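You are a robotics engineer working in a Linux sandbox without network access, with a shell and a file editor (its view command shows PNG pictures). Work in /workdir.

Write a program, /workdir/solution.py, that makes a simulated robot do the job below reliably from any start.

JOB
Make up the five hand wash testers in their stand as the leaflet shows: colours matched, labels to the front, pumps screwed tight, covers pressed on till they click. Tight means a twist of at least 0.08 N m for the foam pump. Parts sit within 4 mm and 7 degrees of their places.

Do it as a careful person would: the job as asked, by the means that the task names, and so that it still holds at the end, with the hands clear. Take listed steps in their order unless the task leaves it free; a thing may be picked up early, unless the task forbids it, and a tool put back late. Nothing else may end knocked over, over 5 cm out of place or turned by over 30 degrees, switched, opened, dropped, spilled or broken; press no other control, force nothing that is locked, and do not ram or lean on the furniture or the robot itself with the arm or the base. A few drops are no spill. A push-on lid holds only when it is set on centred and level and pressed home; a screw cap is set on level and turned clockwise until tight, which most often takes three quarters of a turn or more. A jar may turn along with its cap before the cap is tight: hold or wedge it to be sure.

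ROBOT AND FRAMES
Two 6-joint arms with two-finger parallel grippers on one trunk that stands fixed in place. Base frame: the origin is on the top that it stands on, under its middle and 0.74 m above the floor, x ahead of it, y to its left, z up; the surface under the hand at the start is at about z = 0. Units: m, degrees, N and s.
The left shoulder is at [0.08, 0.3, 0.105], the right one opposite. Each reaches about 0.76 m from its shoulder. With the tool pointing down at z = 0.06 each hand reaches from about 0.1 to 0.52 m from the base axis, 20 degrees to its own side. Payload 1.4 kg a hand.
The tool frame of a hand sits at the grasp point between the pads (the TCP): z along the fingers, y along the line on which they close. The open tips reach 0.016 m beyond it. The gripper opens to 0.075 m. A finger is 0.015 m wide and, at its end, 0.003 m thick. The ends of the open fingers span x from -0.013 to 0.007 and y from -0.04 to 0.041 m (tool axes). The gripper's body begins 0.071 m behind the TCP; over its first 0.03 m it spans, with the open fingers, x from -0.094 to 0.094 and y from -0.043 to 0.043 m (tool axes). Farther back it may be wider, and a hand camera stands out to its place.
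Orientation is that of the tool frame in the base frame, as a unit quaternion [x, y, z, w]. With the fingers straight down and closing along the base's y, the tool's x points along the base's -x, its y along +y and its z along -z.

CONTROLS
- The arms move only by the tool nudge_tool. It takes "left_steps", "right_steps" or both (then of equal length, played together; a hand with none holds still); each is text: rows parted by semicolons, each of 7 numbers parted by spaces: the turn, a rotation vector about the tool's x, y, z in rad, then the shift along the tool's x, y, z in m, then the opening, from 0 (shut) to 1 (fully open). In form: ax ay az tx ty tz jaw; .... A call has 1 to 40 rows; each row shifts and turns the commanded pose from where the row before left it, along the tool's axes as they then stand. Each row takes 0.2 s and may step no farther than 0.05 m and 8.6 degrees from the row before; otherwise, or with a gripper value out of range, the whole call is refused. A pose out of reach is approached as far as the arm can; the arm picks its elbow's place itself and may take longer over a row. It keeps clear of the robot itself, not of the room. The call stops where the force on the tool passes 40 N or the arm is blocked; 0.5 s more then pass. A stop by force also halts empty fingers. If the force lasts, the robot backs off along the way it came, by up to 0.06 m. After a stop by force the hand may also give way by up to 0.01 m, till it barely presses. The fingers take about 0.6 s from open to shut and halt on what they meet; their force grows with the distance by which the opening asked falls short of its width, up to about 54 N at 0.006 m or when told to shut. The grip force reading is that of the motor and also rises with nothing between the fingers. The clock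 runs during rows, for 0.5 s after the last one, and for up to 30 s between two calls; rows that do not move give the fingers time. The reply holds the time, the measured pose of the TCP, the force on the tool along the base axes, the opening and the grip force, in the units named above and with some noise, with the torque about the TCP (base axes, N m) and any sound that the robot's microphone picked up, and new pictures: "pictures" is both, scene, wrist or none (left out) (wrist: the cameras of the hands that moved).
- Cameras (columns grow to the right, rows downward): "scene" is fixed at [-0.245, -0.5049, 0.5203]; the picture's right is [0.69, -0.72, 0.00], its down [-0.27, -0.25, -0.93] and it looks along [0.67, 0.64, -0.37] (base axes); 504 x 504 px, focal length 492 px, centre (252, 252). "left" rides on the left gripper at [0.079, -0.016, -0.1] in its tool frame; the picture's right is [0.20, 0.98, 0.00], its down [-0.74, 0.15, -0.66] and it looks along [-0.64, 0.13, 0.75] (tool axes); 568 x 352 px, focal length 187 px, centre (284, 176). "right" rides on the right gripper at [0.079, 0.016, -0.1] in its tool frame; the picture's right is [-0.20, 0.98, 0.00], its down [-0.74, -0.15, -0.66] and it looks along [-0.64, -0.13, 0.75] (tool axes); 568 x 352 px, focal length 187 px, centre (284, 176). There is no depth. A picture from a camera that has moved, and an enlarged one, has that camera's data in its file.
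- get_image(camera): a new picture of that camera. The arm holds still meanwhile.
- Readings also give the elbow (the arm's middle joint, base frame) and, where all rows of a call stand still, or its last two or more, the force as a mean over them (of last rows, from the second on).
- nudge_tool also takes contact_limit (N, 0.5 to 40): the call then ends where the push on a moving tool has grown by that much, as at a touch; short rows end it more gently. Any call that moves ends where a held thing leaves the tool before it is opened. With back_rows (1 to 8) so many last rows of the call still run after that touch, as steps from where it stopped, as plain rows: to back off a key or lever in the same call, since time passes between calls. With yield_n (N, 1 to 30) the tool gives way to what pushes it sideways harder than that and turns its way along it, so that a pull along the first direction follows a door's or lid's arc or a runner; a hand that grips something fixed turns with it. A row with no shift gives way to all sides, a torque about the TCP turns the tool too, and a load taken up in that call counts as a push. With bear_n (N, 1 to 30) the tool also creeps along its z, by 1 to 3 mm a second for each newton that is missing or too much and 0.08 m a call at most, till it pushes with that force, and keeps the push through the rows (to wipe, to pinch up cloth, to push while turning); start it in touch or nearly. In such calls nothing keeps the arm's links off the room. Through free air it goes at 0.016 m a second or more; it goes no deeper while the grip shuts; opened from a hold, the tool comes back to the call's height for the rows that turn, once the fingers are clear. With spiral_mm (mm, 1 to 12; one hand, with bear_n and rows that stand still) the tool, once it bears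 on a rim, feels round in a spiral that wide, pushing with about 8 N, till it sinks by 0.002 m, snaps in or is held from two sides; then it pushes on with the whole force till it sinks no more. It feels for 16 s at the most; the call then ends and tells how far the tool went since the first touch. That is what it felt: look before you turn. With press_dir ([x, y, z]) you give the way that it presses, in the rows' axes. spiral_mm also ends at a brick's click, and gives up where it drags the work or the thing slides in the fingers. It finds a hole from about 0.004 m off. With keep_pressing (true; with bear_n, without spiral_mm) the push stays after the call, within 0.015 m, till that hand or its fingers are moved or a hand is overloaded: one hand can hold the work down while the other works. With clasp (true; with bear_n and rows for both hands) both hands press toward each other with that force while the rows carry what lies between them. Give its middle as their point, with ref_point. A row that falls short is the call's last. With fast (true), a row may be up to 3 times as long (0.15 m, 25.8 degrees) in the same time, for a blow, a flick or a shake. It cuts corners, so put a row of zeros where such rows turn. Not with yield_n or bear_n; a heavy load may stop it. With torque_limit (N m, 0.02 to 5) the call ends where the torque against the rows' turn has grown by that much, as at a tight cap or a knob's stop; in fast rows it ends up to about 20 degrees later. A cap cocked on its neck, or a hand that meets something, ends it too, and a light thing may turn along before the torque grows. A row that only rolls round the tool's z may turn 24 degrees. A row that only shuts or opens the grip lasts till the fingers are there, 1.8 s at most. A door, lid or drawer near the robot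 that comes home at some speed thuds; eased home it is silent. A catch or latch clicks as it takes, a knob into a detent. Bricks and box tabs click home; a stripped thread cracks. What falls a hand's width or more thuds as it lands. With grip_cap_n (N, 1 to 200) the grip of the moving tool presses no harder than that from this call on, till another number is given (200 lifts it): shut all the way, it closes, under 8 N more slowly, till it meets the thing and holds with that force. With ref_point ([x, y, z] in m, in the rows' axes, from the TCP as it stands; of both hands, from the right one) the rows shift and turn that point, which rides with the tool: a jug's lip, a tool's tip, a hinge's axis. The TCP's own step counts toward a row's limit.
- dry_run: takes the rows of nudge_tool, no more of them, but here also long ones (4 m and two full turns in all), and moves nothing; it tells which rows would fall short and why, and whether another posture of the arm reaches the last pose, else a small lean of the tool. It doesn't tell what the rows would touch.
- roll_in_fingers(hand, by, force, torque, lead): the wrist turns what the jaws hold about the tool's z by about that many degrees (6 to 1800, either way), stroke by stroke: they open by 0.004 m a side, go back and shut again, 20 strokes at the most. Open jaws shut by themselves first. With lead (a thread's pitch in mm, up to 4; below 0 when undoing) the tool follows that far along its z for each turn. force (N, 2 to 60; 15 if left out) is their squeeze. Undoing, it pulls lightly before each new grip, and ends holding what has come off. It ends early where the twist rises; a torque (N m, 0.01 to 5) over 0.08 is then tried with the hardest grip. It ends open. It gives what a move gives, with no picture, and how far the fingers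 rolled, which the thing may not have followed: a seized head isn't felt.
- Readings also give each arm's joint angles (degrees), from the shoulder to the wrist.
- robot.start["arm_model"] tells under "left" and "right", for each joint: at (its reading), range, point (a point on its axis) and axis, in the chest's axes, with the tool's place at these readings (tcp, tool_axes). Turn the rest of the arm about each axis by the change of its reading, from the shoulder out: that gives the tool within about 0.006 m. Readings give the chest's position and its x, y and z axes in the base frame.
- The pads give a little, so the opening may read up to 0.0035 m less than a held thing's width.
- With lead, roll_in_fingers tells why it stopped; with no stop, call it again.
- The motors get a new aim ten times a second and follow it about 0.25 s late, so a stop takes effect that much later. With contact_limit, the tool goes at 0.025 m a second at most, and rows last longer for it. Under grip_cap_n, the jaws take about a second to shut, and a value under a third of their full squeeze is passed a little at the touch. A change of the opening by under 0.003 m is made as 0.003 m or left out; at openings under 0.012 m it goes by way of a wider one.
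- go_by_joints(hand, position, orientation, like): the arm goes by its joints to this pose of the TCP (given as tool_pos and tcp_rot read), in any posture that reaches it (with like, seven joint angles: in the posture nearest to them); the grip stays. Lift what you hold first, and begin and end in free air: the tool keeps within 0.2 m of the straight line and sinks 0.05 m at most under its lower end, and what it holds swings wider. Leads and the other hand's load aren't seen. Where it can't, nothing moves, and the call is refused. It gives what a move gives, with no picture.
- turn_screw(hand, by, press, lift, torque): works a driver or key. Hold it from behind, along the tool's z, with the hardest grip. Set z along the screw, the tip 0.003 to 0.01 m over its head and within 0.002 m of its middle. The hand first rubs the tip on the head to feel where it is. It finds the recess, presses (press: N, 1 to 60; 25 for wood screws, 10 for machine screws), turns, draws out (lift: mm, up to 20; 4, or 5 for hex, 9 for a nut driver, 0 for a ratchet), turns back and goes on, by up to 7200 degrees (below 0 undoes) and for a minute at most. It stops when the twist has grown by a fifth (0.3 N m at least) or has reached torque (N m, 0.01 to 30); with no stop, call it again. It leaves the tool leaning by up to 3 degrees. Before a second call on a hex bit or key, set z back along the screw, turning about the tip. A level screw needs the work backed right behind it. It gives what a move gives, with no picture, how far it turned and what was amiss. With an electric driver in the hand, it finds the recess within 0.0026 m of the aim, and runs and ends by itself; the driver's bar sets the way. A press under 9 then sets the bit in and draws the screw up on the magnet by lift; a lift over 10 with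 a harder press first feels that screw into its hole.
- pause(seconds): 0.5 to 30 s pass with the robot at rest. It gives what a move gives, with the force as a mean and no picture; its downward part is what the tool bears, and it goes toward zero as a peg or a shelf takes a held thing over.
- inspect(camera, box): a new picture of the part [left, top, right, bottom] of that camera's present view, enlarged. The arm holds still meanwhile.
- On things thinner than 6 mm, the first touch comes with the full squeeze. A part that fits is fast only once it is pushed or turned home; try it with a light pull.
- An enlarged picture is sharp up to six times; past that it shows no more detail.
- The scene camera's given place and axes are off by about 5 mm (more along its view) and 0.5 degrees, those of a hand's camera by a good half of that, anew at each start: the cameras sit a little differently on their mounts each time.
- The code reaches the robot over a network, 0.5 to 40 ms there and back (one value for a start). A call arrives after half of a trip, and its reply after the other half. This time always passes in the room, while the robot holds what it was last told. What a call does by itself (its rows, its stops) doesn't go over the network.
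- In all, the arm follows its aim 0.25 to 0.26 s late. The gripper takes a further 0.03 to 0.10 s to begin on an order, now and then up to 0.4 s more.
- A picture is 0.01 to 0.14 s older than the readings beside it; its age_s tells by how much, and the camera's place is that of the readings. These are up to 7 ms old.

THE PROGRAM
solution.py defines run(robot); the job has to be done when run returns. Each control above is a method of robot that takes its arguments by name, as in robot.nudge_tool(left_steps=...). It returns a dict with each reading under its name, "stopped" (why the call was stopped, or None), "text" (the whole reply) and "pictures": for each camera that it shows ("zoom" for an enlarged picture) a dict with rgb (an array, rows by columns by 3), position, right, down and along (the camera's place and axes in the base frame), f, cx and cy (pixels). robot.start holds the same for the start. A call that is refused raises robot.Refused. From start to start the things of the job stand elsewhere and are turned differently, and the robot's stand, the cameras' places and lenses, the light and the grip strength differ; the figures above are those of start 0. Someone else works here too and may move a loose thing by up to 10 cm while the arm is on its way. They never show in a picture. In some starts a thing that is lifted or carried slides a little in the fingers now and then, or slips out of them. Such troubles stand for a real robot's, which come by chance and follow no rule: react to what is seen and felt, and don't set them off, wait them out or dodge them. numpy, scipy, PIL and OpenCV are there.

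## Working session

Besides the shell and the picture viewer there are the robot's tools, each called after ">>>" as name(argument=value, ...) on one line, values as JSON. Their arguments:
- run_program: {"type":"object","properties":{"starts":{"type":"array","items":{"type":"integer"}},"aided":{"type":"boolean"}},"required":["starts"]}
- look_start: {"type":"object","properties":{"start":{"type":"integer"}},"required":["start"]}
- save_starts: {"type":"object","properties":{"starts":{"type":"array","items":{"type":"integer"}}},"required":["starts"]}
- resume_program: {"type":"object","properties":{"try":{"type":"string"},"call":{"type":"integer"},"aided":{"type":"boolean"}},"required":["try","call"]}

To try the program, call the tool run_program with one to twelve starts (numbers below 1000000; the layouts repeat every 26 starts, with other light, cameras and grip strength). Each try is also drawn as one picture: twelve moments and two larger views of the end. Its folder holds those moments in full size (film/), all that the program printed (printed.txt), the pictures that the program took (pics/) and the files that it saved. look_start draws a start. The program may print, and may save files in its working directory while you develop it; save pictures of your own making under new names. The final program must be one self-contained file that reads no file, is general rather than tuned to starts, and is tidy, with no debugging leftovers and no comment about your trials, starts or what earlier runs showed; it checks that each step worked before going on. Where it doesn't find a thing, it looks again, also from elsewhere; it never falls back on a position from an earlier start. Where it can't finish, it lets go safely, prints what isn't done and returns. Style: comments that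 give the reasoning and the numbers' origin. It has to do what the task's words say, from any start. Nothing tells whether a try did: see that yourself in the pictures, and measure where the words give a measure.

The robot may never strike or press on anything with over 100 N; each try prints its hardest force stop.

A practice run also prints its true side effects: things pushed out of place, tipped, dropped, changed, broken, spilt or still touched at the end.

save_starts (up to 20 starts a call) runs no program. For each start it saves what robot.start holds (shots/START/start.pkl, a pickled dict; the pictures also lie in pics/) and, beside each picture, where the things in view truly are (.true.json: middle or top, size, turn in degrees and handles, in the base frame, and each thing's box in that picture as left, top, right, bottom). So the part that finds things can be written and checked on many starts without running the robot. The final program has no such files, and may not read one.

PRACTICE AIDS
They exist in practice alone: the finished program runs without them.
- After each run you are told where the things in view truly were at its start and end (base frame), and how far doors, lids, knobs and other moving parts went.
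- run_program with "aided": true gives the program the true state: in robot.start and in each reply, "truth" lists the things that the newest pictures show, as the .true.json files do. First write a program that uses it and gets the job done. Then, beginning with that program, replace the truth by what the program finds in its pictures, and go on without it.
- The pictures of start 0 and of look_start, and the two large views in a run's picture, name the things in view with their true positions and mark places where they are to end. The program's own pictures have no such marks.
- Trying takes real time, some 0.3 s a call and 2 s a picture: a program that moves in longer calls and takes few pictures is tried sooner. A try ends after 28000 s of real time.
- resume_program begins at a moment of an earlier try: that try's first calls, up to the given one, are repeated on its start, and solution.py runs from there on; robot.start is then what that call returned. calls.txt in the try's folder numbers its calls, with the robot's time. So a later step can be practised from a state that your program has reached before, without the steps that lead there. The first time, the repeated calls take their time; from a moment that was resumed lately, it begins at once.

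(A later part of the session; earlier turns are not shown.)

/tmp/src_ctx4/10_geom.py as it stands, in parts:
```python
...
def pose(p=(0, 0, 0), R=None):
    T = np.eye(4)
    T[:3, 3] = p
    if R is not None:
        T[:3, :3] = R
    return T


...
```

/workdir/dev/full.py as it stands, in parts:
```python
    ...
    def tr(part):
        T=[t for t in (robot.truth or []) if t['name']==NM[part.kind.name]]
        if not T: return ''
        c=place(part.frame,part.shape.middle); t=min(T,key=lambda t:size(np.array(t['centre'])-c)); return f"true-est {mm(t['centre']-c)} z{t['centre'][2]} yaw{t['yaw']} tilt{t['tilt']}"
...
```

>>> run_program(starts=[27,41,30,35,39,40], aided=true)

```text
start 27: the program ran to its end; ended at 1465 s after 967 calls; force stops 0; side effects: none; picture: runs/028_start27/film.png
truly, at the start (base frame, m): tester stand middle [0.319, 0.051, 0.017], turned -91.0 degrees; tester bottle middle [0.502, 0.119, 0.044], turned -78.0 degrees; tester bottle middle [0.495, 0.298, 0.044], turned 12.0 degrees; tester bottle middle [0.241, 0.229, 0.044], turned 2.0 degrees; tester bottle middle [0.512, 0.225, 0.044], turned 94.0 degrees; tester bottle middle [0.419, -0.004, 0.044], turned 155.0 degrees; foam pump middle [0.5, -0.055, 0.065], turned -90.0 degrees; pump cover middle [0.445, 0.229, 0.017], turned 79.0 degrees; foam pump middle [0.512, -0.261, 0.022], turned -121.0 degrees; pump cover middle [0.431, 0.163, 0.017], turned 105.0 degrees; foam pump middle [0.5, -0.005, 0.065], turned 10.0 degrees; pump cover middle [0.431, 0.298, 0.017], turned 105.0 degrees; foam pump middle [0.5, -0.105, 0.065], turned 60.0 degrees; pump cover middle [0.427, 0.086, 0.017], turned -153.0 degrees; foam pump middle [0.5, -0.155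, 0.065], turned 110.0 degrees; pump cover middle [0.332, 0.387, 0.017], turned -160.0 degrees
truly, at the end (base frame, m): tester stand middle [0.319, 0.051, 0.017], turned -91.0 degrees; tester bottle middle [0.32, 0.203, 0.052], turned -89.0 degrees; tester bottle middle [0.32, 0.127, 0.052], turned -91.0 degrees; tester bottle middle [0.319, 0.051, 0.052], turned -90.0 degrees; tester bottle middle [0.216, 0.051, 0.016], turned 28.0 degrees; tester bottle middle [0.318, -0.1, 0.052], turned -91.0 degrees; foam pump middle [0.32, 0.203, 0.075], turned 121.0 degrees; pump cover middle [0.32, 0.203, 0.116], turned 92.0 degrees; foam pump middle [0.32, 0.127, 0.075], turned -130.0 degrees; pump cover middle [0.32, 0.127, 0.116], turned 147.0 degrees; foam pump middle [0.319, 0.051, 0.075], turned -14.0 degrees; pump cover middle [0.319, 0.051, 0.116], turned 67.0 degrees; foam pump middle [0.5, -0.105, 0.065], turned 60.0 degrees; pump cover middle [0.427, 0.086, 0.017], turned -153.0 degrees; pump cover middle [0.318, -0.1, 0.116], turned -99.0 degrees; figure four tile middle [0.41, -0.328, 0.032], turned -90.0 degrees
the blue bottle is not as it was
the blue bottle is not as it was
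the left arm stopped: stopped in row 26 (left hand): the held thing left the tool; the commanded pose is now the measured one
Not done: blue bottle, blue cover, blue pump
cpu 261 wall 1673

start 41: the program ran to its end; ended at 1270 s after 878 calls; force stops 0; side effects: none; picture: runs/028_start41/film.png
truly, at the start (base frame, m): tester stand middle [0.223, 0.166, 0.017], turned -92.0 degrees; tester bottle middle [0.311, 0.064, 0.044], turned 136.0 degrees; tester bottle middle [0.416, 0.389, 0.044], turned -28.0 degrees; tester bottle middle [0.352, 0.15, 0.044], turned -6.0 degrees; tester bottle middle [0.406, 0.295, 0.044], turned 118.0 degrees; foam pump middle [0.406, 0.036, 0.065], turned -91.0 degrees; pump cover middle [0.335, 0.332, 0.017], turned 85.0 degrees; foam pump middle [0.383, -0.178, 0.018], turned -155.0 degrees; pump cover middle [0.335, 0.258, 0.017], turned -37.0 degrees; foam pump middle [0.407, 0.086, 0.065], turned 9.0 degrees; pump cover middle [0.317, 0.39, 0.017], turned 82.0 degrees; foam pump middle [0.405, -0.014, 0.065], turned 59.0 degrees; pump cover middle [0.347, 0.203, 0.017], turned 96.0 degrees; foam pump middle [0.404, -0.064, 0.065], turned 109.0 degrees; pump cover middle [0.361, 0.459, 0.017], turned -173.0 degrees; name card middle [0.401, -0.279, 0.021], turned -91.0 degrees
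truly, at the end (base frame, m): tester stand middle [0.223, 0.166, 0.017], turned -92.0 degrees; tester bottle middle [0.227, 0.318, 0.052], turned -90.0 degrees; tester bottle middle [0.225, 0.243, 0.052], turned -91.0 degrees; tester bottle middle [0.223, 0.167, 0.052], turned -91.0 degrees; tester bottle middle [0.221, 0.09, 0.052], turned -90.0 degrees; tester bottle middle [0.219, 0.015, 0.052], turned -92.0 degrees; foam pump middle [0.227, 0.318, 0.075], turned 32.0 degrees; pump cover middle [0.227, 0.318, 0.116], turned 123.0 degrees; foam pump middle [0.225, 0.243, 0.075], turned -131.0 degrees; pump cover middle [0.225, 0.243, 0.116], turned 15.0 degrees; foam pump middle [0.223, 0.167, 0.075], turned 2.0 degrees; pump cover middle [0.223, 0.167, 0.116], turned 63.0 degrees; foam pump middle [0.221, 0.09, 0.075], turned 29.0 degrees; pump cover middle [0.221, 0.09, 0.116], turned -42.0 degrees; foam pump middle [0.219, 0.015, 0.075], turned 118.0 degrees; pump cover middle [0.219, 0.015, 0.116], turned -95.0 degrees
the yellow pump is not in its place
the blue cover is not as it was
All five testers are made up.
cpu 168 wall 1503

start 30: the program ran to its end; ended at 1469 s after 940 calls; force stops 0; side effects: none; picture: runs/028_start30/film.png
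truly, at the start (base frame, m): tester stand middle [0.249, 0.087, 0.017], turned -97.0 degrees; tester bottle middle [0.263, -0.159, 0.044], turned -173.0 degrees; tester bottle middle [0.2, 0.365, 0.044], turned 74.0 degrees; tester bottle middle [0.363, 0.034, 0.044], turned -50.0 degrees; tester bottle middle [0.438, 0.257, 0.044], turned 76.0 degrees; tester bottle middle [0.465, 0.165, 0.044], turned 156.0 degrees; foam pump middle [0.453, -0.02, 0.065], turned -90.0 degrees; pump cover middle [0.362, 0.231, 0.017], turned -143.0 degrees; foam pump middle [0.473, -0.208, 0.022], turned 53.0 degrees; pump cover middle [0.437, 0.099, 0.017], turned 88.0 degrees; foam pump middle [0.453, 0.03, 0.065], turned 10.0 degrees; pump cover middle [0.384, 0.341, 0.017], turned 101.0 degrees; foam pump middle [0.453, -0.07, 0.065], turned 60.0 degrees; pump cover middle [0.397, 0.154, 0.017], turned 102.0 degrees; foam pump middle [0.453, -0.12, 0.065], turned 110.0 degrees; pump cover middle [0.499, 0.383, 0.017], turned 52.0 degrees
truly, at the end (base frame, m): tester stand middle [0.249, 0.087, 0.017], turned -97.0 degrees; tester bottle middle [0.267, 0.237, 0.052], turned -95.0 degrees; tester bottle middle [0.258, 0.162, 0.052], turned -97.0 degrees; tester bottle middle [0.249, 0.086, 0.052], turned -97.0 degrees; tester bottle middle [0.24, 0.011, 0.052], turned -96.0 degrees; tester bottle middle [0.231, -0.065, 0.052], turned -97.0 degrees; foam pump middle [0.267, 0.237, 0.075], turned -112.0 degrees; pump cover middle [0.267, 0.237, 0.116], turned 149.0 degrees; foam pump middle [0.473, -0.208, 0.022], turned 53.0 degrees; pump cover middle [0.437, 0.099, 0.017], turned 88.0 degrees; foam pump middle [0.249, 0.086, 0.075], turned 4.0 degrees; pump cover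 middle [0.249, 0.086, 0.116], turned 70.0 degrees; foam pump middle [0.24, 0.011, 0.075], turned 73.0 degrees; pump cover middle [0.24, 0.011, 0.116], turned 27.0 degrees; foam pump middle [0.231, -0.065, 0.075], turned 107.0 degrees; pump cover middle [0.231, -0.065, 0.116], turned -52.0 degrees
the yellow pump is not as it was
Not done: yellow cover, yellow pump
cpu 270 wall 1665

start 35: the program ran to its end; ended at 1657 s after 1309 calls; force stops 0; side effects: none; picture: runs/028_start35/film.png
truly, at the start (base frame, m): tester stand middle [0.153, 0.031, 0.017], turned -95.0 degrees; tester bottle middle [0.362, 0.189, 0.044], turned -78.0 degrees; tester bottle middle [0.368, 0.378, 0.044], turned 106.0 degrees; tester bottle middle [0.259, -0.016, 0.044], turned 34.0 degrees; tester bottle middle [0.524, 0.372, 0.044], turned -10.0 degrees; tester bottle middle [0.171, 0.326, 0.044], turned -73.0 degrees; foam pump middle [0.357, -0.062, 0.065], turned -91.0 degrees; pump cover middle [0.257, 0.233, 0.017], turned 110.0 degrees; foam pump middle [0.363, -0.254, 0.022], turned 138.0 degrees; pump cover middle [0.264, 0.153, 0.017], turned 111.0 degrees; foam pump middle [0.358, -0.012, 0.065], turned 9.0 degrees; pump cover middle [0.354, 0.275, 0.017], turned 91.0 degrees; foam pump middle [0.356, -0.112, 0.065], turned 59.0 degrees; pump cover middle [0.252, 0.092, 0.017], turned 76.0 degrees; foam pump middle [0.355, -0.162, 0.065], turned 109.0 degrees; pump cover middle [0.3, 0.37, 0.017], turned 82.0 degrees
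truly, at the end (base frame, m): tester stand middle [0.153, 0.032, 0.017], turned -95.0 degrees; tester bottle middle [0.166, 0.184, 0.052], turned -95.0 degrees; tester bottle middle [0.16, 0.107, 0.052], turned -95.0 degrees; tester bottle middle [0.154, 0.031, 0.052], turned -94.0 degrees; tester bottle middle [0.147, -0.044, 0.052], turned -95.0 degrees; tester bottle middle [0.171, 0.326, 0.044], turned -73.0 degrees; foam pump middle [0.166, 0.184, 0.075], turned 125.0 degrees; pump cover middle [0.274, 0.056, 0.017], turned 119.0 degrees; foam pump middle [0.243, -0.085, 0.022], turned 177.0 degrees; pump cover middle [0.264, 0.153, 0.017], turned 111.0 degrees; foam pump middle [0.154, 0.031, 0.075], turned 9.0 degrees; pump cover middle [0.154, 0.031, 0.116], turned -53.0 degrees; foam pump middle [0.147, -0.044, 0.075], turned 67.0 degrees; pump cover middle [0.147, -0.044, 0.116], turned 40.0 degrees; foam pump middle [0.355, -0.159, 0.065], turned 109.0 degrees; pump cover middle [0.3, 0.37, 0.017], turned 82.0 degrees
no hand can bring the orange bottle to its place
no hand can bring the orange bottle to its place
the yellow pump is not as it was
the yellow pump is not as it was
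the yellow pump is not as it was
the yellow pump is not as it was
the yellow pump is not as it was
the yellow pump is not as it was
the yellow pump is not as it was
Not done: orange bottle, pink cover, yellow cover, orange cover, yellow pump, orange pump
cpu 384 wall 2125

start 39: the program ran to its end; ended at 1390 s after 910 calls; force stops 1, the hardest at 49 N; side effects: none; picture: runs/028_start39/film.png
truly, at the start (base frame, m): tester stand middle [0.288, 0.056, 0.017], turned -78.0 degrees; tester bottle middle [0.559, 0.341, 0.044], turned 144.0 degrees; tester bottle middle [0.42, 0.41, 0.044], turned -84.0 degrees; tester bottle middle [0.489, 0.199, 0.044], turned 112.0 degrees; tester bottle middle [0.487, 0.31, 0.044], turned 90.0 degrees; tester bottle middle [0.263, 0.355, 0.044], turned -14.0 degrees; foam pump middle [0.442, -0.078, 0.065], turned -78.0 degrees; pump cover middle [0.399, 0.231, 0.017], turned 94.0 degrees; foam pump middle [0.473, -0.225, 0.065], turned -28.0 degrees; pump cover middle [0.4, 0.115, 0.017], turned 75.0 degrees; foam pump middle [0.511, 0.083, 0.022], turned 62.0 degrees; pump cover middle [0.388, 0.3, 0.017], turned 96.0 degrees; foam pump middle [0.452, -0.127, 0.065], turned 72.0 degrees; pump cover middle [0.434, 0.047, 0.017], turned -40.0 degrees; foam pump middle [0.463, -0.176, 0.065], turned 122.0 degrees; pump cover middle [0.354, 0.382, 0.017], turned 81.0 degrees
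truly, at the end (base frame, m): tester stand middle [0.288, 0.055, 0.017], turned -78.0 degrees; tester bottle middle [0.255, 0.204, 0.052], turned -78.0 degrees; tester bottle middle [0.291, 0.127, 0.057], turned 51.0 degrees; tester bottle middle [0.288, 0.056, 0.052], turned -76.0 degrees; tester bottle middle [0.305, -0.018, 0.052], turned -78.0 degrees; tester bottle middle [0.321, -0.093, 0.052], turned -76.0 degrees; foam pump middle [0.255, 0.204, 0.075], turned -84.0 degrees; pump cover middle [0.255, 0.204, 0.116], turned 78.0 degrees; foam pump middle [0.473, -0.224, 0.065], turned -28.0 degrees; pump cover middle [0.4, 0.115, 0.017], turned 75.0 degrees; foam pump middle [0.288, 0.056, 0.075], turned -96.0 degrees; pump cover middle [0.288, 0.056, 0.116], turned 73.0 degrees; foam pump middle [0.305, -0.018, 0.075], turned 90.0 degrees; pump cover middle [0.305, -0.018, 0.116], turned -56.0 degrees; foam pump middle [0.321, -0.093, 0.075], turned -89.0 degrees; pump cover middle [0.321, -0.093, 0.116], turned 77.0 degrees
the left arm stopped: stopped in row 5 (left hand): the force on the tool passed its limit at 49 N (the readings are from after the stop); the commanded pose is now the measured one
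the fingers did not close on the yellow bottle
the left arm stopped: stopped in row 3 (left hand): the held thing left the tool; the commanded pose is now the measured one
the fingers did not close on the yellow bottle
the orange cover is not as it was
Not done: yellow bottle, yellow cover, yellow pump
cpu 206 wall 1617

start 40: the program ran to its end; ended at 1699 s after 1181 calls; force stops 0; side effects: none; picture: runs/028_start40/film.png
truly, at the start (base frame, m): tester stand middle [0.205, 0.035, 0.017], turned -91.0 degrees; tester bottle middle [0.422, 0.324, 0.044], turned -78.0 degrees; tester bottle middle [0.236, 0.381, 0.044], turned 112.0 degrees; tester bottle middle [0.407, 0.122, 0.044], turned -87.0 degrees; tester bottle middle [0.488, 0.376, 0.044], turned 133.0 degrees; tester bottle middle [0.402, 0.24, 0.044], turned 37.0 degrees; foam pump middle [0.361, -0.062, 0.065], turned -93.0 degrees; pump cover middle [0.276, 0.229, 0.017], turned 82.0 degrees; foam pump middle [0.365, -0.256, 0.022], turned 34.0 degrees; pump cover middle [0.283, 0.173, 0.017], turned 69.0 degrees; foam pump middle [0.363, -0.012, 0.065], turned 7.0 degrees; pump cover middle [0.317, 0.293, 0.017], turned 74.0 degrees; foam pump middle [0.358, -0.112, 0.065], turned 57.0 degrees; pump cover middle [0.331, 0.102, 0.017], turned 75.0 degrees; foam pump middle [0.356, -0.162, 0.065], turned 107.0 degrees; pump cover middle [0.352, 0.376, 0.017], turned 159.0 degrees
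truly, at the end (base frame, m): tester stand middle [0.205, 0.035, 0.017], turned -91.0 degrees; tester bottle middle [0.207, 0.187, 0.052], turned -90.0 degrees; tester bottle middle [0.206, 0.111, 0.052], turned -89.0 degrees; tester bottle middle [0.205, 0.035, 0.052], turned -90.0 degrees; tester bottle middle [0.493, 0.382, 0.044], turned 137.0 degrees; tester bottle middle [0.202, -0.117, 0.052], turned -90.0 degrees; foam pump middle [0.207, 0.187, 0.075], turned -117.0 degrees; pump cover middle [0.207, 0.187, 0.116], turned 36.0 degrees; foam pump middle [0.206, 0.111, 0.075], turned 132.0 degrees; pump cover middle [0.206, 0.111, 0.116], turned -44.0 degrees; foam pump middle [0.205, 0.035, 0.075], turned -38.0 degrees; pump cover middle [0.205, 0.035, 0.116], turned 75.0 degrees; foam pump middle [0.307, -0.105, 0.077], turned 55.0 degrees; pump cover middle [0.331, 0.102, 0.017], turned 75.0 degrees; foam pump middle [0.202, -0.117, 0.075], turned 177.0 degrees; pump cover middle [0.202, -0.117, 0.116], turned 17.0 degrees
the left arm has no clear way
the left arm has no clear way
the left arm fell short
the left arm has no clear way
the left arm fell short
the left arm fell short
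the left arm has no clear way
the left arm has no clear way
the yellow pump is not as it was
the yellow pump is not as it was
the yellow pump is not as it was
the yellow pump is not as it was
the yellow pump is not in its place
the orange pump is not as it was
the green pump is not in its place
the orange pump is not as it was
Not done: blue bottle, blue cover, blue pump
cpu 331 wall 1914
```

```bash
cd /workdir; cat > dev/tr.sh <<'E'
# dev/tr.sh RUN pattern [after]: compact trace lines
grep -A${3:-0} -E "$2" /workdir/runs/$1/trace.txt | grep -v "tile\|leaflet\|^--" | sed -E 's/true-est/t-e/; s/ +/ /g; s/the commanded pose.*//' | cut -c1-${W:-170}
E
chmod +x dev/tr.sh; dev/tr.sh 028_start27 "blue bottle" 5 | head -50; echo; dev/tr.sh 028_start27 "TAKE yellow pump" 8 | head -30
```

```text
 199s c148 TAKE blue bottle left cost 4.2 w 46 tilt 10 lean 0 facing 25.7 [514.8, 225.0, -0.0] t-e [-2.7, 0.1, 0.8] z0.044 yaw94.0 tilt0
 219s c161 held 45.4 share 0.84 2.0 0.0 -1.0 / -0.1 0.0 0.2 t-e [-2.5, 0.2, 0.2] z0.063 yaw94.0 tilt0
 219s c161 to ('stopover', [188.0, 4.0, 0.0], 0) tilt 10
 234s c171 TRUE NEW tester bottle [187.0, 5.0, 44.0] 30.0 0
 234s c171 TAKE blue bottle left cost 0.1 w 32 tilt 10 lean 0 facing 33.7 [189.0, 4.6, 0.0] t-e [-2.1, 0.4, 0.7] z0.044 yaw30.0 tilt0
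 246s c181 held 31.7 share 0.7 1.7 0.2 -0.9 / -0.3 -0.3 -0.6 t-e [-1.5, -0.7, -1.4] z0.059 yaw32.0 tilt0
 246s c181 to home tilt 10
 252s c185 slid -0.0 -0.0 0.0 / -0.0 -0.0 -0.0 share 0.15 t-e [-1.3, -0.9, -25.4] z0.074 yaw-91.0 tilt12
 255s c188 slid -0.0 -0.0 -0.0 / -0.0 -0.0 -0.0 share 0.15 t-e [-1.9, -1.8, -25.9] z0.073 yaw-91.0 tilt13
 257s c191 slid 0.0 -0.0 -0.0 / -0.0 -0.0 -0.0 share 0.12 t-e [-1.0, -1.7, -25.9] z0.073 yaw-92.0 tilt13
 321s c257 MOVED blue bottle True -25.5 -41.9 23.0 / -65.9 -108.8 -127.2 [55. 25.] t-e [-0.1, 2.4, 0.0] z0.023 yaw58.0 tilt90
 354s c276 LOOKED ROUND from 257 [] [('blue', np.float32(0.0))] []
 354s c276 TAKE blue bottle left cost 7.3 w 32 tilt 50 lean 90 facing 1.6 [166.2, -33.8, 23.0] t-e [-0.6, 0.8, -0.1] z0.023 yaw58.0 tilt90
 370s c281 MOVED blue bottle True 6.8 -33.2 -0.0 / -0.0 0.0 13.4 [60. 21.] t-e [2.2, 30.9, -0.0] z0.023 yaw58.0 tilt90
 370s c281 !! take the blue bottle is not as it was
 440s c318 LOOKED ROUND from 283 [] [('blue', np.float32(0.0))] []
 440s c318 TAKE blue bottle left cost 6.2 w 32 tilt 50 lean 90 facing 0.0 [172.6, -68.5, 23.0] t-e [2.8, 31.1, -0.1] z0.023 yaw58.0 tilt90
 446s c320 MOVED blue bottle True 6.3 22.3 -0.0 / -0.0 0.0 -3.1 [51. 10.] t-e [-5.7, 9.5, -0.0] z0.023 yaw58.0 tilt90
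 446s c320 !! take the blue bottle is not as it was
 450s c322 TAKE blue bottle left cost 6.2 w 32 tilt 50 lean 90 facing 0.0 [179.0, -46.1, 23.0] t-e [-5.7, 9.5, -0.0] z0.023 yaw58.0 tilt90
 456s c326 MOVED blue bottle True -1.1 -2.9 0.1 / -0.0 0.0 -2.1 [59. 22.] t-e [-2.4, 10.8, -0.0] z0.023 yaw58.0 tilt90
 462s c332 slid 2.2 1.0 -2.1 / 1.7 0.6 3.4 share 0.6 t-e [1.5, 6.1, 0.5] z0.041 yaw133.0 tilt90
 462s c332 held 32.0 share 0.6 2.6 2.0 -2.3 / 1.7 0.7 3.4 t-e [1.5, 6.1, 0.5] z0.041 yaw133.0 tilt90
 462s c332 to ('stopover', [206.0, 196.0, 0.0], 0) tilt 39
 470s c333 !! send the left arm stopped: stopped in row 26 (left hand): the held thing left the tool; 
 472s c334 TAKE yellow pump right cost 13.1 w 4 tilt 30 lean 106 facing 0.0 [555.7, -239.9, 35.4] t-e [-0.7, 2.3, 0.3] z0.022 yaw-121.0 tilt106

 472s c334 TAKE yellow pump right cost 13.1 w 4 tilt 30 lean 106 facing 0.0 [555.7, -239.9, 35.4] t-e [-0.7, 2.3, 0.3] z0.022 yaw-121.0 tilt106
 495s c338 TRUE NEW tester bottle [216.0, 51.0, 16.0] 28.0 90
 510s c351 held 3.0 share 0.74 -1.1 -0.1 -1.6 / 0.2 -0.0 -0.0 t-e [-0.3, 1.1, 0.8] z0.042 yaw-122.0 tilt106
 510s c351 to ('stopover', [323.9, -275.4, 36.0], 106) tilt 26
 528s c359 TAKE yellow pump right cost 4.5 w 33 tilt 34 lean 104 facing 0.0 [321.6, -283.7, 33.9] t-e [-0.6, 1.6, 0.8] z0.022 yaw176.0 tilt106
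 559s c369 held 32.3 share 0.65 -0.7 -0.4 0.3 / 0.2 -0.1 0.0 t-e [-0.1, 0.2, 0.4] z0.042 yaw177.0 tilt106
 559s c369 to home tilt 70
 570s c379 gate 77.0 OK n 2 1.3 -0.3 76.9 / -0.6 0.3 -0.1 t-e [-2.9, -1.7, -2.0] z0.151 yaw-130.0 tilt0
 580s c391 gate 17.0 OK n 4 -1.1 -0.6 16.5 / -0.3 0.3 0.2 t-e [-2.7, -2.1, -1.6] z0.091 yaw-129.0 tilt1
 582s c394 gate 10.0 OK n 1 0.7 0.9 12.5 / 0.6 -0.1 0.0 t-e [-3.0, -1.8, -2.6] z0.086 yaw-129.0 tilt2
 586s c398 measure yellow pump 6.0 share 0.63 twist 0.03 t-e [-1.2, -0.5, -1.1] z0.081 yaw-129.0 tilt0
 586s c398 SCREW yellow pump
 609s c410 measure yellow pump 4.6 share 0.66 twist 0.03 t-e [-1.6, -0.9, -0.8] z0.08 yaw96.0 tilt0
```

```bash
cd /workdir && echo 30; dev/tr.sh 028_start30 "yellow pump" 0 | head; echo 35;  dev/tr.sh 028_start35 "TAKE yellow pump|pink cover|!!|MOVED|LOOKED|stopover" 0 | head -60
```

```text
30
 377s c248 TAKE yellow pump right cost 28.8 w 4 tilt 28 lean 102 facing 0.0 [503.8, -401.4, 31.7] t-e [-41.8, 241.8, 1.3] z0.022 yaw53.0 tilt106
 397s c250 MOVED yellow pump False 0.0 0.0 0.0 / 0.0 0.0 0.0 [26. 0.] t-e [-41.8, 241.8, 1.3] z0.022 yaw53.0 tilt106
 397s c250 !! take the yellow pump is not as it was
 496s c284 LOOKED ROUND from 250 ['yellow pump'] [] [('yellow pump', False, [503.9, -401.2, 31.7], 102, 't-e [-41.9, 241.6, 1.3] z0.022 yaw53.0 tilt106')]
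35
 76s c24 MOVED blue bottle False 0.0 0.0 0.0 / -0.0 -0.0 0.0 [38. 8.] t-e [-0.6, -3.7, 1.2] z0.044 yaw-10.0 tilt0
 78s c26 MOVED green bottle True -1.0 1.8 0.0 / -0.0 0.0 -0.3 [66. 22.] t-e [-0.1, -0.6, 0.7] z0.044 yaw34.0 tilt0
 102s c55 LOOKED ROUND from 52 ['blue bottle'] [] [('blue bottle', True, [523.3, 374.8, -0.0], 0, 't-e [0.7, -2.8, 0.8] z0.044 yaw-10.0 tilt0')]
 158s c98 to ('stopover', [344.0, 184.0, 0.0], 0) tilt 30
 255s c180 !! advance no hand can bring the orange bottle to its place
 290s c198 LOOKED ROUND from 180 ['orange bottle'] [] [('orange bottle', True, [169.3, 326.4, 0.0], 0, 't-e [1.7, -0.3, 0.7] z0.044 yaw-73.0 tilt0')]
 290s c198 !! advance no hand can bring the orange bottle to its place
 303s c205 LOOKED ROUND from 198 ['orange bottle'] [] [('orange bottle', True, [169.5, 325.7, -0.0], 0, 't-e [1.4, 0.3, 0.8] z0.044 yaw-73.0 tilt0')]
 303s c205 TAKE yellow pump right cost 15.1 w 19 tilt 39 lean 96 facing 0.0 [401.0, -219.7, 24.7] t-e [-1.1, 0.1, 2.6] z0.022 yaw138.0 tilt106
 321s c210 MOVED yellow pump False 0.0 0.0 0.0 / 0.0 0.0 0.0 [34. 8.] t-e [-1.8, 0.3, 2.6] z0.022 yaw138.0 tilt106
 321s c210 !! take the yellow pump is not as it was
 336s c219 LOOKED ROUND from 212 ['yellow pump'] [] [('yellow pump', True, [402.0, -220.2, 22.3], 95, 't-e [-1.9, 0.6, 3.8] z0.022 yaw138.0 tilt106')]
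 336s c219 TAKE yellow pump right cost 15.5 w 19 tilt 38 lean 95 facing 0.0 [402.0, -220.2, 22.3] t-e [-1.9, 0.6, 3.8] z0.022 yaw138.0 tilt106
 350s c223 MOVED yellow pump False 0.0 0.0 0.0 / 0.0 0.0 0.0 [29. 5.] t-e [-3.6, -0.4, 3.1] z0.022 yaw138.0 tilt106
 350s c223 !! take the yellow pump is not as it was
 359s c230 LOOKED ROUND from 225 ['yellow pump'] [] [('yellow pump', True, [315.6, -318.9, 30.6], 101, 't-e [19.3, 23.9, 1.3] z0.022 yaw138.0 tilt106')]
 359s c230 TAKE yellow pump right cost 15.5 w 4 tilt 17 lean 101 facing 0.0 [315.6, -318.9, 30.6] t-e [19.3, 23.9, 1.3] z0.022 yaw138.0 tilt106
 370s c232 MOVED yellow pump True -4.9 4.5 -0.9 / 0.4 -0.3 -5.0 [38. 13.] t-e [19.5, 23.0, 1.8] z0.022 yaw138.0 tilt106
 373s c234 !! take the yellow pump is not as it was
 377s c236 TAKE yellow pump right cost 15.7 w 4 tilt 24 lean 101 facing 0.0 [310.6, -314.1, 29.6] t-e [18.6, 23.4, 1.9] z0.022 yaw138.0 tilt106
 386s c238 MOVED yellow pump True -19.4 69.8 -8.7 / 1.9 -7.3 -64.9 [35. 15.] t-e [23.2, 4.2, 4.4] z0.022 yaw138.0 tilt106
 386s c238 !! take the yellow pump is not as it was
 386s c238 TAKE yellow pump right cost 13.2 w 4 tilt 22 lean 93 facing 0.0 [291.4, -242.9, 20.5] t-e [23.2, 4.2, 4.4] z0.022 yaw138.0 tilt106
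 398s c240 MOVED yellow pump False 0.0 0.0 0.0 / 0.0 0.0 0.0 [30. 3.] t-e [23.2, 4.2, 4.4] z0.022 yaw138.0 tilt106
 398s c240 !! take the yellow pump is not as it was
 402s c245 LOOKED ROUND from 240 ['yellow pump'] [] [('yellow pump', True, [401.0, -218.6, 26.6], 98, 't-e [-2.2, -0.1, 2.5] z0.022 yaw138.0 tilt106')]
 402s c245 TAKE yellow pump right cost 18.9 w 19 tilt 48 lean 98 facing 0.0 [401.0, -218.6, 26.6] t-e [-2.2, -0.1, 2.5] z0.022 yaw138.0 tilt106
 413s c247 MOVED yellow pump True -133.8 -16.9 4.8 / 4.5 -1.2 61.8 [33. 2.] t-e [81.8, 29.1, 1.5] z0.022 yaw138.0 tilt106
 413s c247 !! take the yellow pump is not as it was
 417s c249 TAKE yellow pump right cost 12.4 w 4 tilt 2 lean 102 facing 0.0 [267.1, -235.5, 31.4] t-e [81.8, 29.1, 1.5] z0.022 yaw138.0 tilt106
 428s c251 MOVED yellow pump True 132.8 15.9 5.4 / 4.6 -1.3 -62.6 [72. 2.] t-e [-1.9, -0.7, 0.0] z0.022 yaw138.0 tilt106
 428s c251 !! take the yellow pump is not as it was
 428s c251 TAKE yellow pump right cost 19.9 w 33 tilt 31 lean 107 facing 0.0 [399.9, -219.6, 36.8] t-e [-1.9, -0.7, 0.0] z0.022 yaw138.0 tilt106
 451s c263 to ('stopover', [254.0, -37.2, 36.0], 106) tilt 26
 1094s c679 TAKE pink cover left cost 0.8 w 31 tilt 10 lean 0 facing 0.0 [256.5, 231.7, 0.1] t-e [0.5, 1.3, -0.2] z0.017 yaw110.0 tilt0
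 1111s c691 to ('stopover', [260.0, 58.0, 0.0], 0) tilt 9
 1130s c701 TAKE pink cover left cost 0.8 w 31 tilt 10 lean 0 facing 0.0 [261.1, 60.2, 0.1] t-e [-1.1, 0.8, -0.2] z0.017 yaw-64.0 tilt0
 1143s c713 to ('stopover', [266.0, 52.0, 0.0], 0) tilt 9
 1161s c722 TAKE pink cover right cost 1.0 w 31 tilt 30 lean 0 facing 0.0 [266.5, 52.9, 0.0] t-e [-1.5, 1.1, -0.1] z0.017 yaw96.0 tilt0
 1217s c785 to ('stopover', [266.5, 52.9, 0.0], 0) tilt 33
 1233s c795 TAKE pink cover right cost 1.0 w 31 tilt 30 lean 0 facing 0.0 [265.6, 53.1, 0.0] t-e [-0.6, 1.9, -0.1] z0.017 yaw99.0 tilt0
 1306s c894 to ('stopover', [265.6, 53.1, 0.0], 0) tilt 39
 1324s c906 TAKE pink cover right cost 1.0 w 31 tilt 30 lean 0 facing 0.0 [265.1, 54.7, 0.1] t-e [-1.1, 1.3, -0.2] z0.017 yaw104.0 tilt0
 1389s c998 to ('stopover', [265.1, 54.7, 0.1], 0) tilt 38
 1404s c1008 TAKE pink cover right cost 1.0 w 31 tilt 30 lean 0 facing 0.0 [268.8, 52.1, -0.0] t-e [-0.8, 1.9, -0.1] z0.017 yaw104.0 tilt0
 1489s c1123 to ('stopover', [268.8, 52.1, -0.0], 0) tilt 35
 1506s c1134 TAKE pink cover right cost 1.0 w 31 tilt 30 lean 0 facing 0.0 [270.8, 52.9, -0.1] t-e [-0.8, 2.2, -0.0] z0.017 yaw108.0 tilt0
 1577s c1230 to ('stopover', [270.8, 52.9, -0.1], 0) tilt 35
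 1593s c1240 TAKE pink cover right cost 1.0 w 31 tilt 30 lean 0 facing 0.0 [271.6, 53.7, -0.1] t-e [-0.6, 1.3, 0.0] z0.017 yaw113.0 tilt0
 1638s c1299 to ('stopover', [271.6, 53.7, -0.1], 0) tilt 31
```

```bash
cd /workdir && echo 39; dev/tr.sh 028_start39 "yellow bottle" 4 | head -44; echo 41; dev/tr.sh 028_start41 "!!|MOVED|LOOKED|slid|CAUGHT" 0 | head -20
```

```text
39
 115s c70 TAKE yellow bottle left cost 2.7 w 46 tilt 10 lean 0 facing 13.7 [420.5, 413.5, -0.3] t-e [-0.5, -3.3, 1.1] z0.044 yaw-84.0 tilt0
 130s c75 !! send the left arm stopped: stopped in row 5 (left hand): the force on the tool passed its limit at 49 N (the readings are from after the stop); 
 135s c78 TAKE yellow bottle left cost 2.8 w 46 tilt 20 lean 0 facing 15.7 [420.4, 412.9, -0.3] t-e [-1.4, -5.7, 1.1] z0.044 yaw-83.0 tilt0
 156s c90 !! take the fingers did not close on the yellow bottle
 158s c94 !! send the left arm stopped: stopped in row 3 (left hand): the held thing left the tool; 
 163s c98 TRUE NEW tester bottle [418.0, 401.0, 44.0] -77.0 0
 163s c99 LOOKED ROUND from 97 [] [('yellow', 0.0)] []
 163s c99 TAKE yellow bottle left cost 1.8 w 46 tilt 30 lean 0 facing 2.0 [418.6, 403.6, 0.1] t-e [-0.6, -2.6, 0.7] z0.044 yaw-77.0 tilt0
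 185s c111 !! take the fingers did not close on the yellow bottle
 248s c145 LOOKED ROUND from 111 ['yellow bottle'] [] [('yellow bottle', True, [451.7, 411.9, 0.0], 0, 't-e [35.3, -101.9, 0.7] z0.044 yaw90.0 tilt0')]
 248s c145 TAKE blue bottle left cost 4.2 w 46 tilt 10 lean 0 facing 47.8 [488.1, 311.5, -0.6] t-e [-1.3, -1.3, 1.3] z0.044 yaw90.0 tilt0
 262s c147 ['heard: thud']
 262s c148 TRUE NEW tester bottle [300.0, 114.0, 57.0] 30.0 90
 262s c148 MOVED yellow bottle False 0.0 0.0 0.0 / 0.0 0.0 0.0 [69. 0.] t-e [35.3, -101.9, 0.7] z0.044 yaw90.0 tilt0
 272s c157 held 45.6 share 0.63 1.2 0.2 0.4 / -0.1 -0.3 -0.5 t-e [-0.7, -1.9, 0.5] z0.062 yaw90.0 tilt0
 272s c157 to ('stopover', [164.0, -14.0, 0.0], 0) tilt 10
 279s c161 slid 0.5 -0.2 3.0 / 0.3 -1.7 0.9 share 0.69 t-e [1.5, -0.4, -3.2] z0.053 yaw0.0 tilt1
 287s c166 TRUE NEW tester bottle [167.0, -13.0, 44.0] 0.0 0
41
 266s c199 slid 0.0 -4.2 1.5 / 0.1 -1.5 0.9 share 0.7 t-e [1.4, 1.2, 0.8] z0.034 yaw86.0 tilt93
 309s c232 !! measure the yellow pump is not in its place
 313s c239 LOOKED ROUND from 234 ['yellow pump'] [] [('yellow pump', True, [223.6, 242.0, 31.1], 1, 't-e [0.1, 0.7, -1.9] z0.08 yaw79.0 tilt0')]
 1005s c623 MOVED blue cover True 86.1 39.9 0.1 / 0.1 0.1 5.8 [27. 0.] t-e [0.5, 1.1, 0.0] z0.017 yaw96.0 tilt0
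 1005s c623 !! take the blue cover is not as it was
 1173s c784 gate 13.0 CAUGHT n 1 -1.3 -3.6 24.3 / -0.4 -0.8 0.2 t-e [0.2, -0.0, 0.5] z0.141 yaw-96.0 tilt6
 1183s c800 slid -0.6 0.2 4.2 / -0.7 -0.5 -0.6 share 0.75 t-e [0.5, 0.1, -0.7] z0.124 yaw-96.0 tilt2
 1183s c800 gate 13.0 CAUGHT n 1 -1.4 -1.3 8.5 / 1.0 0.5 0.3 t-e [0.5, 0.1, -0.7] z0.124 yaw-96.0 tilt2
```

```bash
cd /workdir && echo 40; dev/tr.sh 028_start40 "!!|MOVED|LOOKED|slid|CAUGHT|stopover|TAKE (blue|yellow)|TRUE NEW foam|heard: th" 0 | head -70
```

```text
40
 168s c113 TAKE yellow bottle left cost 3.1 w 32 tilt 30 lean 0 facing 12.9 [236.2, 383.0, 0.4] t-e [-0.3, -1.9, 0.4] z0.044 yaw112.0 tilt0
 205s c149 TAKE blue bottle left cost 6.1 w 46 tilt 40 lean 0 facing 25.8 [488.2, 377.4, -0.6] t-e [-0.4, -1.2, 1.3] z0.044 yaw133.0 tilt0
 218s c159 to ('stopover', [212.0, -230.0, 0.0], 0) tilt 40
 218s c159 !! advance the left arm has no clear way
 223s c163 to ('stopover', [488.2, 377.4, -0.6], 0) tilt 40
 231s c171 TAKE blue bottle left cost 6.2 w 46 tilt 40 lean 0 facing 35.3 [488.6, 378.0, -0.6] t-e [-0.8, -0.9, 1.4] z0.044 yaw138.0 tilt0
 241s c181 to ('stopover', [212.0, -230.0, 0.0], 0) tilt 40
 241s c181 !! advance the left arm has no clear way
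 246s c185 to ('stopover', [488.6, 378.0, -0.6], 0) tilt 40
 255s c194 TAKE blue bottle left cost 6.3 w 46 tilt 40 lean 0 facing 44.8 [488.0, 379.6, -0.7] t-e [-1.2, -0.4, 1.4] z0.044 yaw137.0 tilt0
 265s c204 to ('stopover', [212.0, -230.0, 0.0], 0) tilt 40
 272s c205 !! follow the left arm fell short
 276s c209 TRUE NEW foam pump [300.0, -119.0, 65.0] -93.0 0
 276s c209 TRUE NEW foam pump [372.0, -282.0, 22.0] -57.0 106
 276s c209 TRUE NEW foam pump [304.0, -69.0, 65.0] 7.0 0
 276s c209 TRUE NEW foam pump [294.0, -169.0, 65.0] 52.0 0
 276s c210 to ('stopover', [488.0, 379.6, -0.7], 0) tilt 40
 290s c219 TAKE blue bottle left cost 6.3 w 46 tilt 40 lean 0 facing 53.5 [488.5, 379.6, -0.7] t-e [-1.7, -1.4, 1.5] z0.044 yaw137.0 tilt0
 302s c230 to ('stopover', [212.0, -230.0, 0.0], 0) tilt 40
 302s c230 !! advance the left arm has no clear way
 306s c234 to ('stopover', [488.5, 379.6, -0.7], 0) tilt 40
 315s c242 TAKE blue bottle left cost 6.2 w 46 tilt 40 lean 0 facing 63.2 [490.1, 379.0, -0.8] t-e [-1.3, -0.8, 1.5] z0.044 yaw138.0 tilt0
 329s c255 to ('stopover', [212.0, -230.0, 0.0], 0) tilt 40
 336s c256 !! follow the left arm fell short
 338s c261 to ('stopover', [490.1, 379.0, -0.8], 0) tilt 40
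 353s c272 TAKE blue bottle left cost 6.5 w 46 tilt 40 lean 0 facing 72.2 [489.9, 380.8, -0.8] t-e [-1.1, -1.7, 1.6] z0.044 yaw137.0 tilt0
 364s c283 to ('stopover', [212.0, -230.0, 0.0], 0) tilt 40
 372s c284 !! follow the left arm fell short
 374s c289 to ('stopover', [489.9, 380.8, -0.8], 0) tilt 40
 381s c292 TRUE NEW foam pump [306.0, -115.0, 65.0] -93.0 0
 381s c292 TRUE NEW foam pump [310.0, -65.0, 65.0] 6.0 0
 381s c292 TRUE NEW foam pump [292.0, -220.0, 78.0] 113.0 44
 392s c302 TAKE blue bottle left cost 6.7 w 46 tilt 40 lean 0 facing 81.1 [491.1, 382.3, -0.8] t-e [-0.3, -2.2, 1.6] z0.044 yaw138.0 tilt0
 403s c313 to ('stopover', [212.0, -230.0, 0.0], 0) tilt 40
 403s c313 !! advance the left arm has no clear way
 408s c317 to ('stopover', [491.1, 382.3, -0.8], 0) tilt 39
 417s c326 TAKE blue bottle left cost 6.7 w 46 tilt 40 lean 0 facing 90.9 [492.8, 382.5, -0.9] t-e [-1.0, -1.4, 1.6] z0.044 yaw138.0 tilt0
 430s c338 to ('stopover', [212.0, -230.0, 0.0], 0) tilt 39
 430s c338 !! advance the left arm has no clear way
 435s c342 to ('stopover', [492.8, 382.5, -0.9], 0) tilt 39
 444s c351 TAKE yellow pump right cost 20.5 w 33 tilt 24 lean 108 facing 0.0 [358.9, -193.6, 38.7] t-e [-8.3, -45.2, -0.7] z0.022 yaw-57.0 tilt106
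 457s c354 MOVED yellow pump True -32.9 -105.5 -4.4 / -1.5 -3.9 84.7 [39. 0.] t-e [0.1, -0.6, 0.4] z0.022 yaw-57.0 tilt106
 457s c354 MOVED orange pump False 0.0 0.0 -0.0 / 0.0 0.0 0.0 [19. 0.] t-e [-48.1, -0.2, 14.0] z0.079 yaw57.0 tilt44
 457s c354 !! take the yellow pump is not as it was
 508s c372 LOOKED ROUND from 354 ['orange pump'] [] [('orange pump', True, [285.3, -224.6, 14.5], 1, 't-e [6.9, 5.5, 12.7] z0.078 yaw113.0 tilt44')]
 508s c372 TAKE yellow pump right cost 15.5 w 4 tilt 2 lean 108 facing 0.0 [327.2, -302.1, 37.8] t-e [0.6, 0.3, -0.4] z0.022 yaw-57.0 tilt106
 521s c374 MOVED blue pump False -0.0 0.0 -0.0 / 0.0 0.0 -0.0 [35. 0.] t-e [-51.6, -2.9, 0.5] z0.065 yaw-93.0 tilt0
 524s c376 MOVED yellow pump True 2.3 1.1 2.5 / -1.0 2.2 0.5 [27. 0.] t-e [-0.7, -0.3, -1.0] z0.022 yaw-57.0 tilt106
 531s c382 to ('stopover', [386.0, 33.2, 36.0], 106) tilt 15
 548s c391 TRUE NEW foam pump [384.0, 83.0, 22.0] 18.0 106
 548s c391 MOVED green pump False 0.0 0.0 0.0 / 0.0 0.0 0.0 [49. 0.] t-e [-52.9, -53.4, 0.4] z0.065 yaw6.0 tilt0
 593s c409 LOOKED ROUND from 391 ['green pump', 'blue pump'] [] [('green pump', True, [311.1, -64.1, 13.5], 2, 't-e [-0.7, 0.4, 0.7] z0.065 yaw6.0 tilt0'), ('blue pump', 
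 593s c409 TAKE yellow pump left cost 4.5 w 33 tilt 36 lean 106 facing 0.0 [384.8, 34.3, 34.9] t-e [0.3, -0.2, 0.8] z0.022 yaw18.0 tilt106
 611s c412 MOVED yellow pump True -2.3 -0.1 -2.3 / 2.5 14.5 -6.0 [59. 33.] t-e [0.3, -0.6, 1.0] z0.022 yaw18.0 tilt106
 611s c412 !! take the yellow pump is not as it was
 611s c412 TAKE yellow pump left cost 4.2 w 33 tilt 33 lean 103 facing 0.0 [382.6, 34.2, 32.7] t-e [0.3, -0.6, 1.0] z0.022 yaw18.0 tilt106
 620s c416 MOVED yellow pump True -1.4 -0.4 -11.3 / 9.4 -0.3 -1.1 [72. 42.] t-e [0.5, -1.4, 3.7] z0.022 yaw18.0 tilt106
 620s c416 !! take the yellow pump is not as it was
 624s c418 TAKE yellow pump left cost 3.5 w 33 tilt 45 lean 95 facing 0.0 [381.5, 33.8, 22.3] t-e [0.5, -1.4, 3.7] z0.022 yaw18.0 tilt106
 632s c420 MOVED pink pump False -0.0 0.0 -0.0 / -0.0 -0.0 -0.0 [10. 0.] t-e [-50.0, -3.0, 0.3] z0.065 yaw6.0 tilt0
 632s c420 MOVED yellow pump True 0.8 -2.1 -1.8 / 1.1 0.0 0.6 [33. 16.] t-e [0.4, 2.1, 4.3] z0.022 yaw18.0 tilt106
 634s c422 MOVED yellow pump True 0.7 -0.3 17.7 / -15.7 0.1 0.3 [37. 12.] t-e [0.3, 4.6, 0.2] z0.022 yaw18.0 tilt106
 634s c422 !! take the yellow pump is not as it was
 661s c434 LOOKED ROUND from 424 ['pink pump'] [] [('pink pump', True, [305.4, -114.8, 14.2], 1, 't-e [0.4, 0.5, -0.0] z0.065 yaw-93.0 tilt0')]
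 661s c434 TAKE yellow pump left cost 4.6 w 33 tilt 36 lean 106 facing 0.0 [384.2, 32.5, 35.5] t-e [0.3, 1.7, 0.6] z0.022 yaw18.0 tilt106
 712s c471 TRUE NEW foam pump [207.0, 110.0, 86.0] 132.0 12
 712s c472 !! measure the yellow pump is not in its place
 789s c545 LOOKED ROUND from 472 ['yellow pump'] [] [('yellow pump', True, [200.0, 116.0, 32.0], 9, 't-e [0.8, -0.9, 3.9] z0.086 yaw132.0 tilt12')]
 900s c595 MOVED orange pump True 3.6 -9.4 0.3 / -0.0 0.3 0.9 [43. 0.] t-e [3.0, 14.2, 11.9] z0.078 yaw113.0 tilt44
 900s c595 !! take the orange pump is not as it was
```

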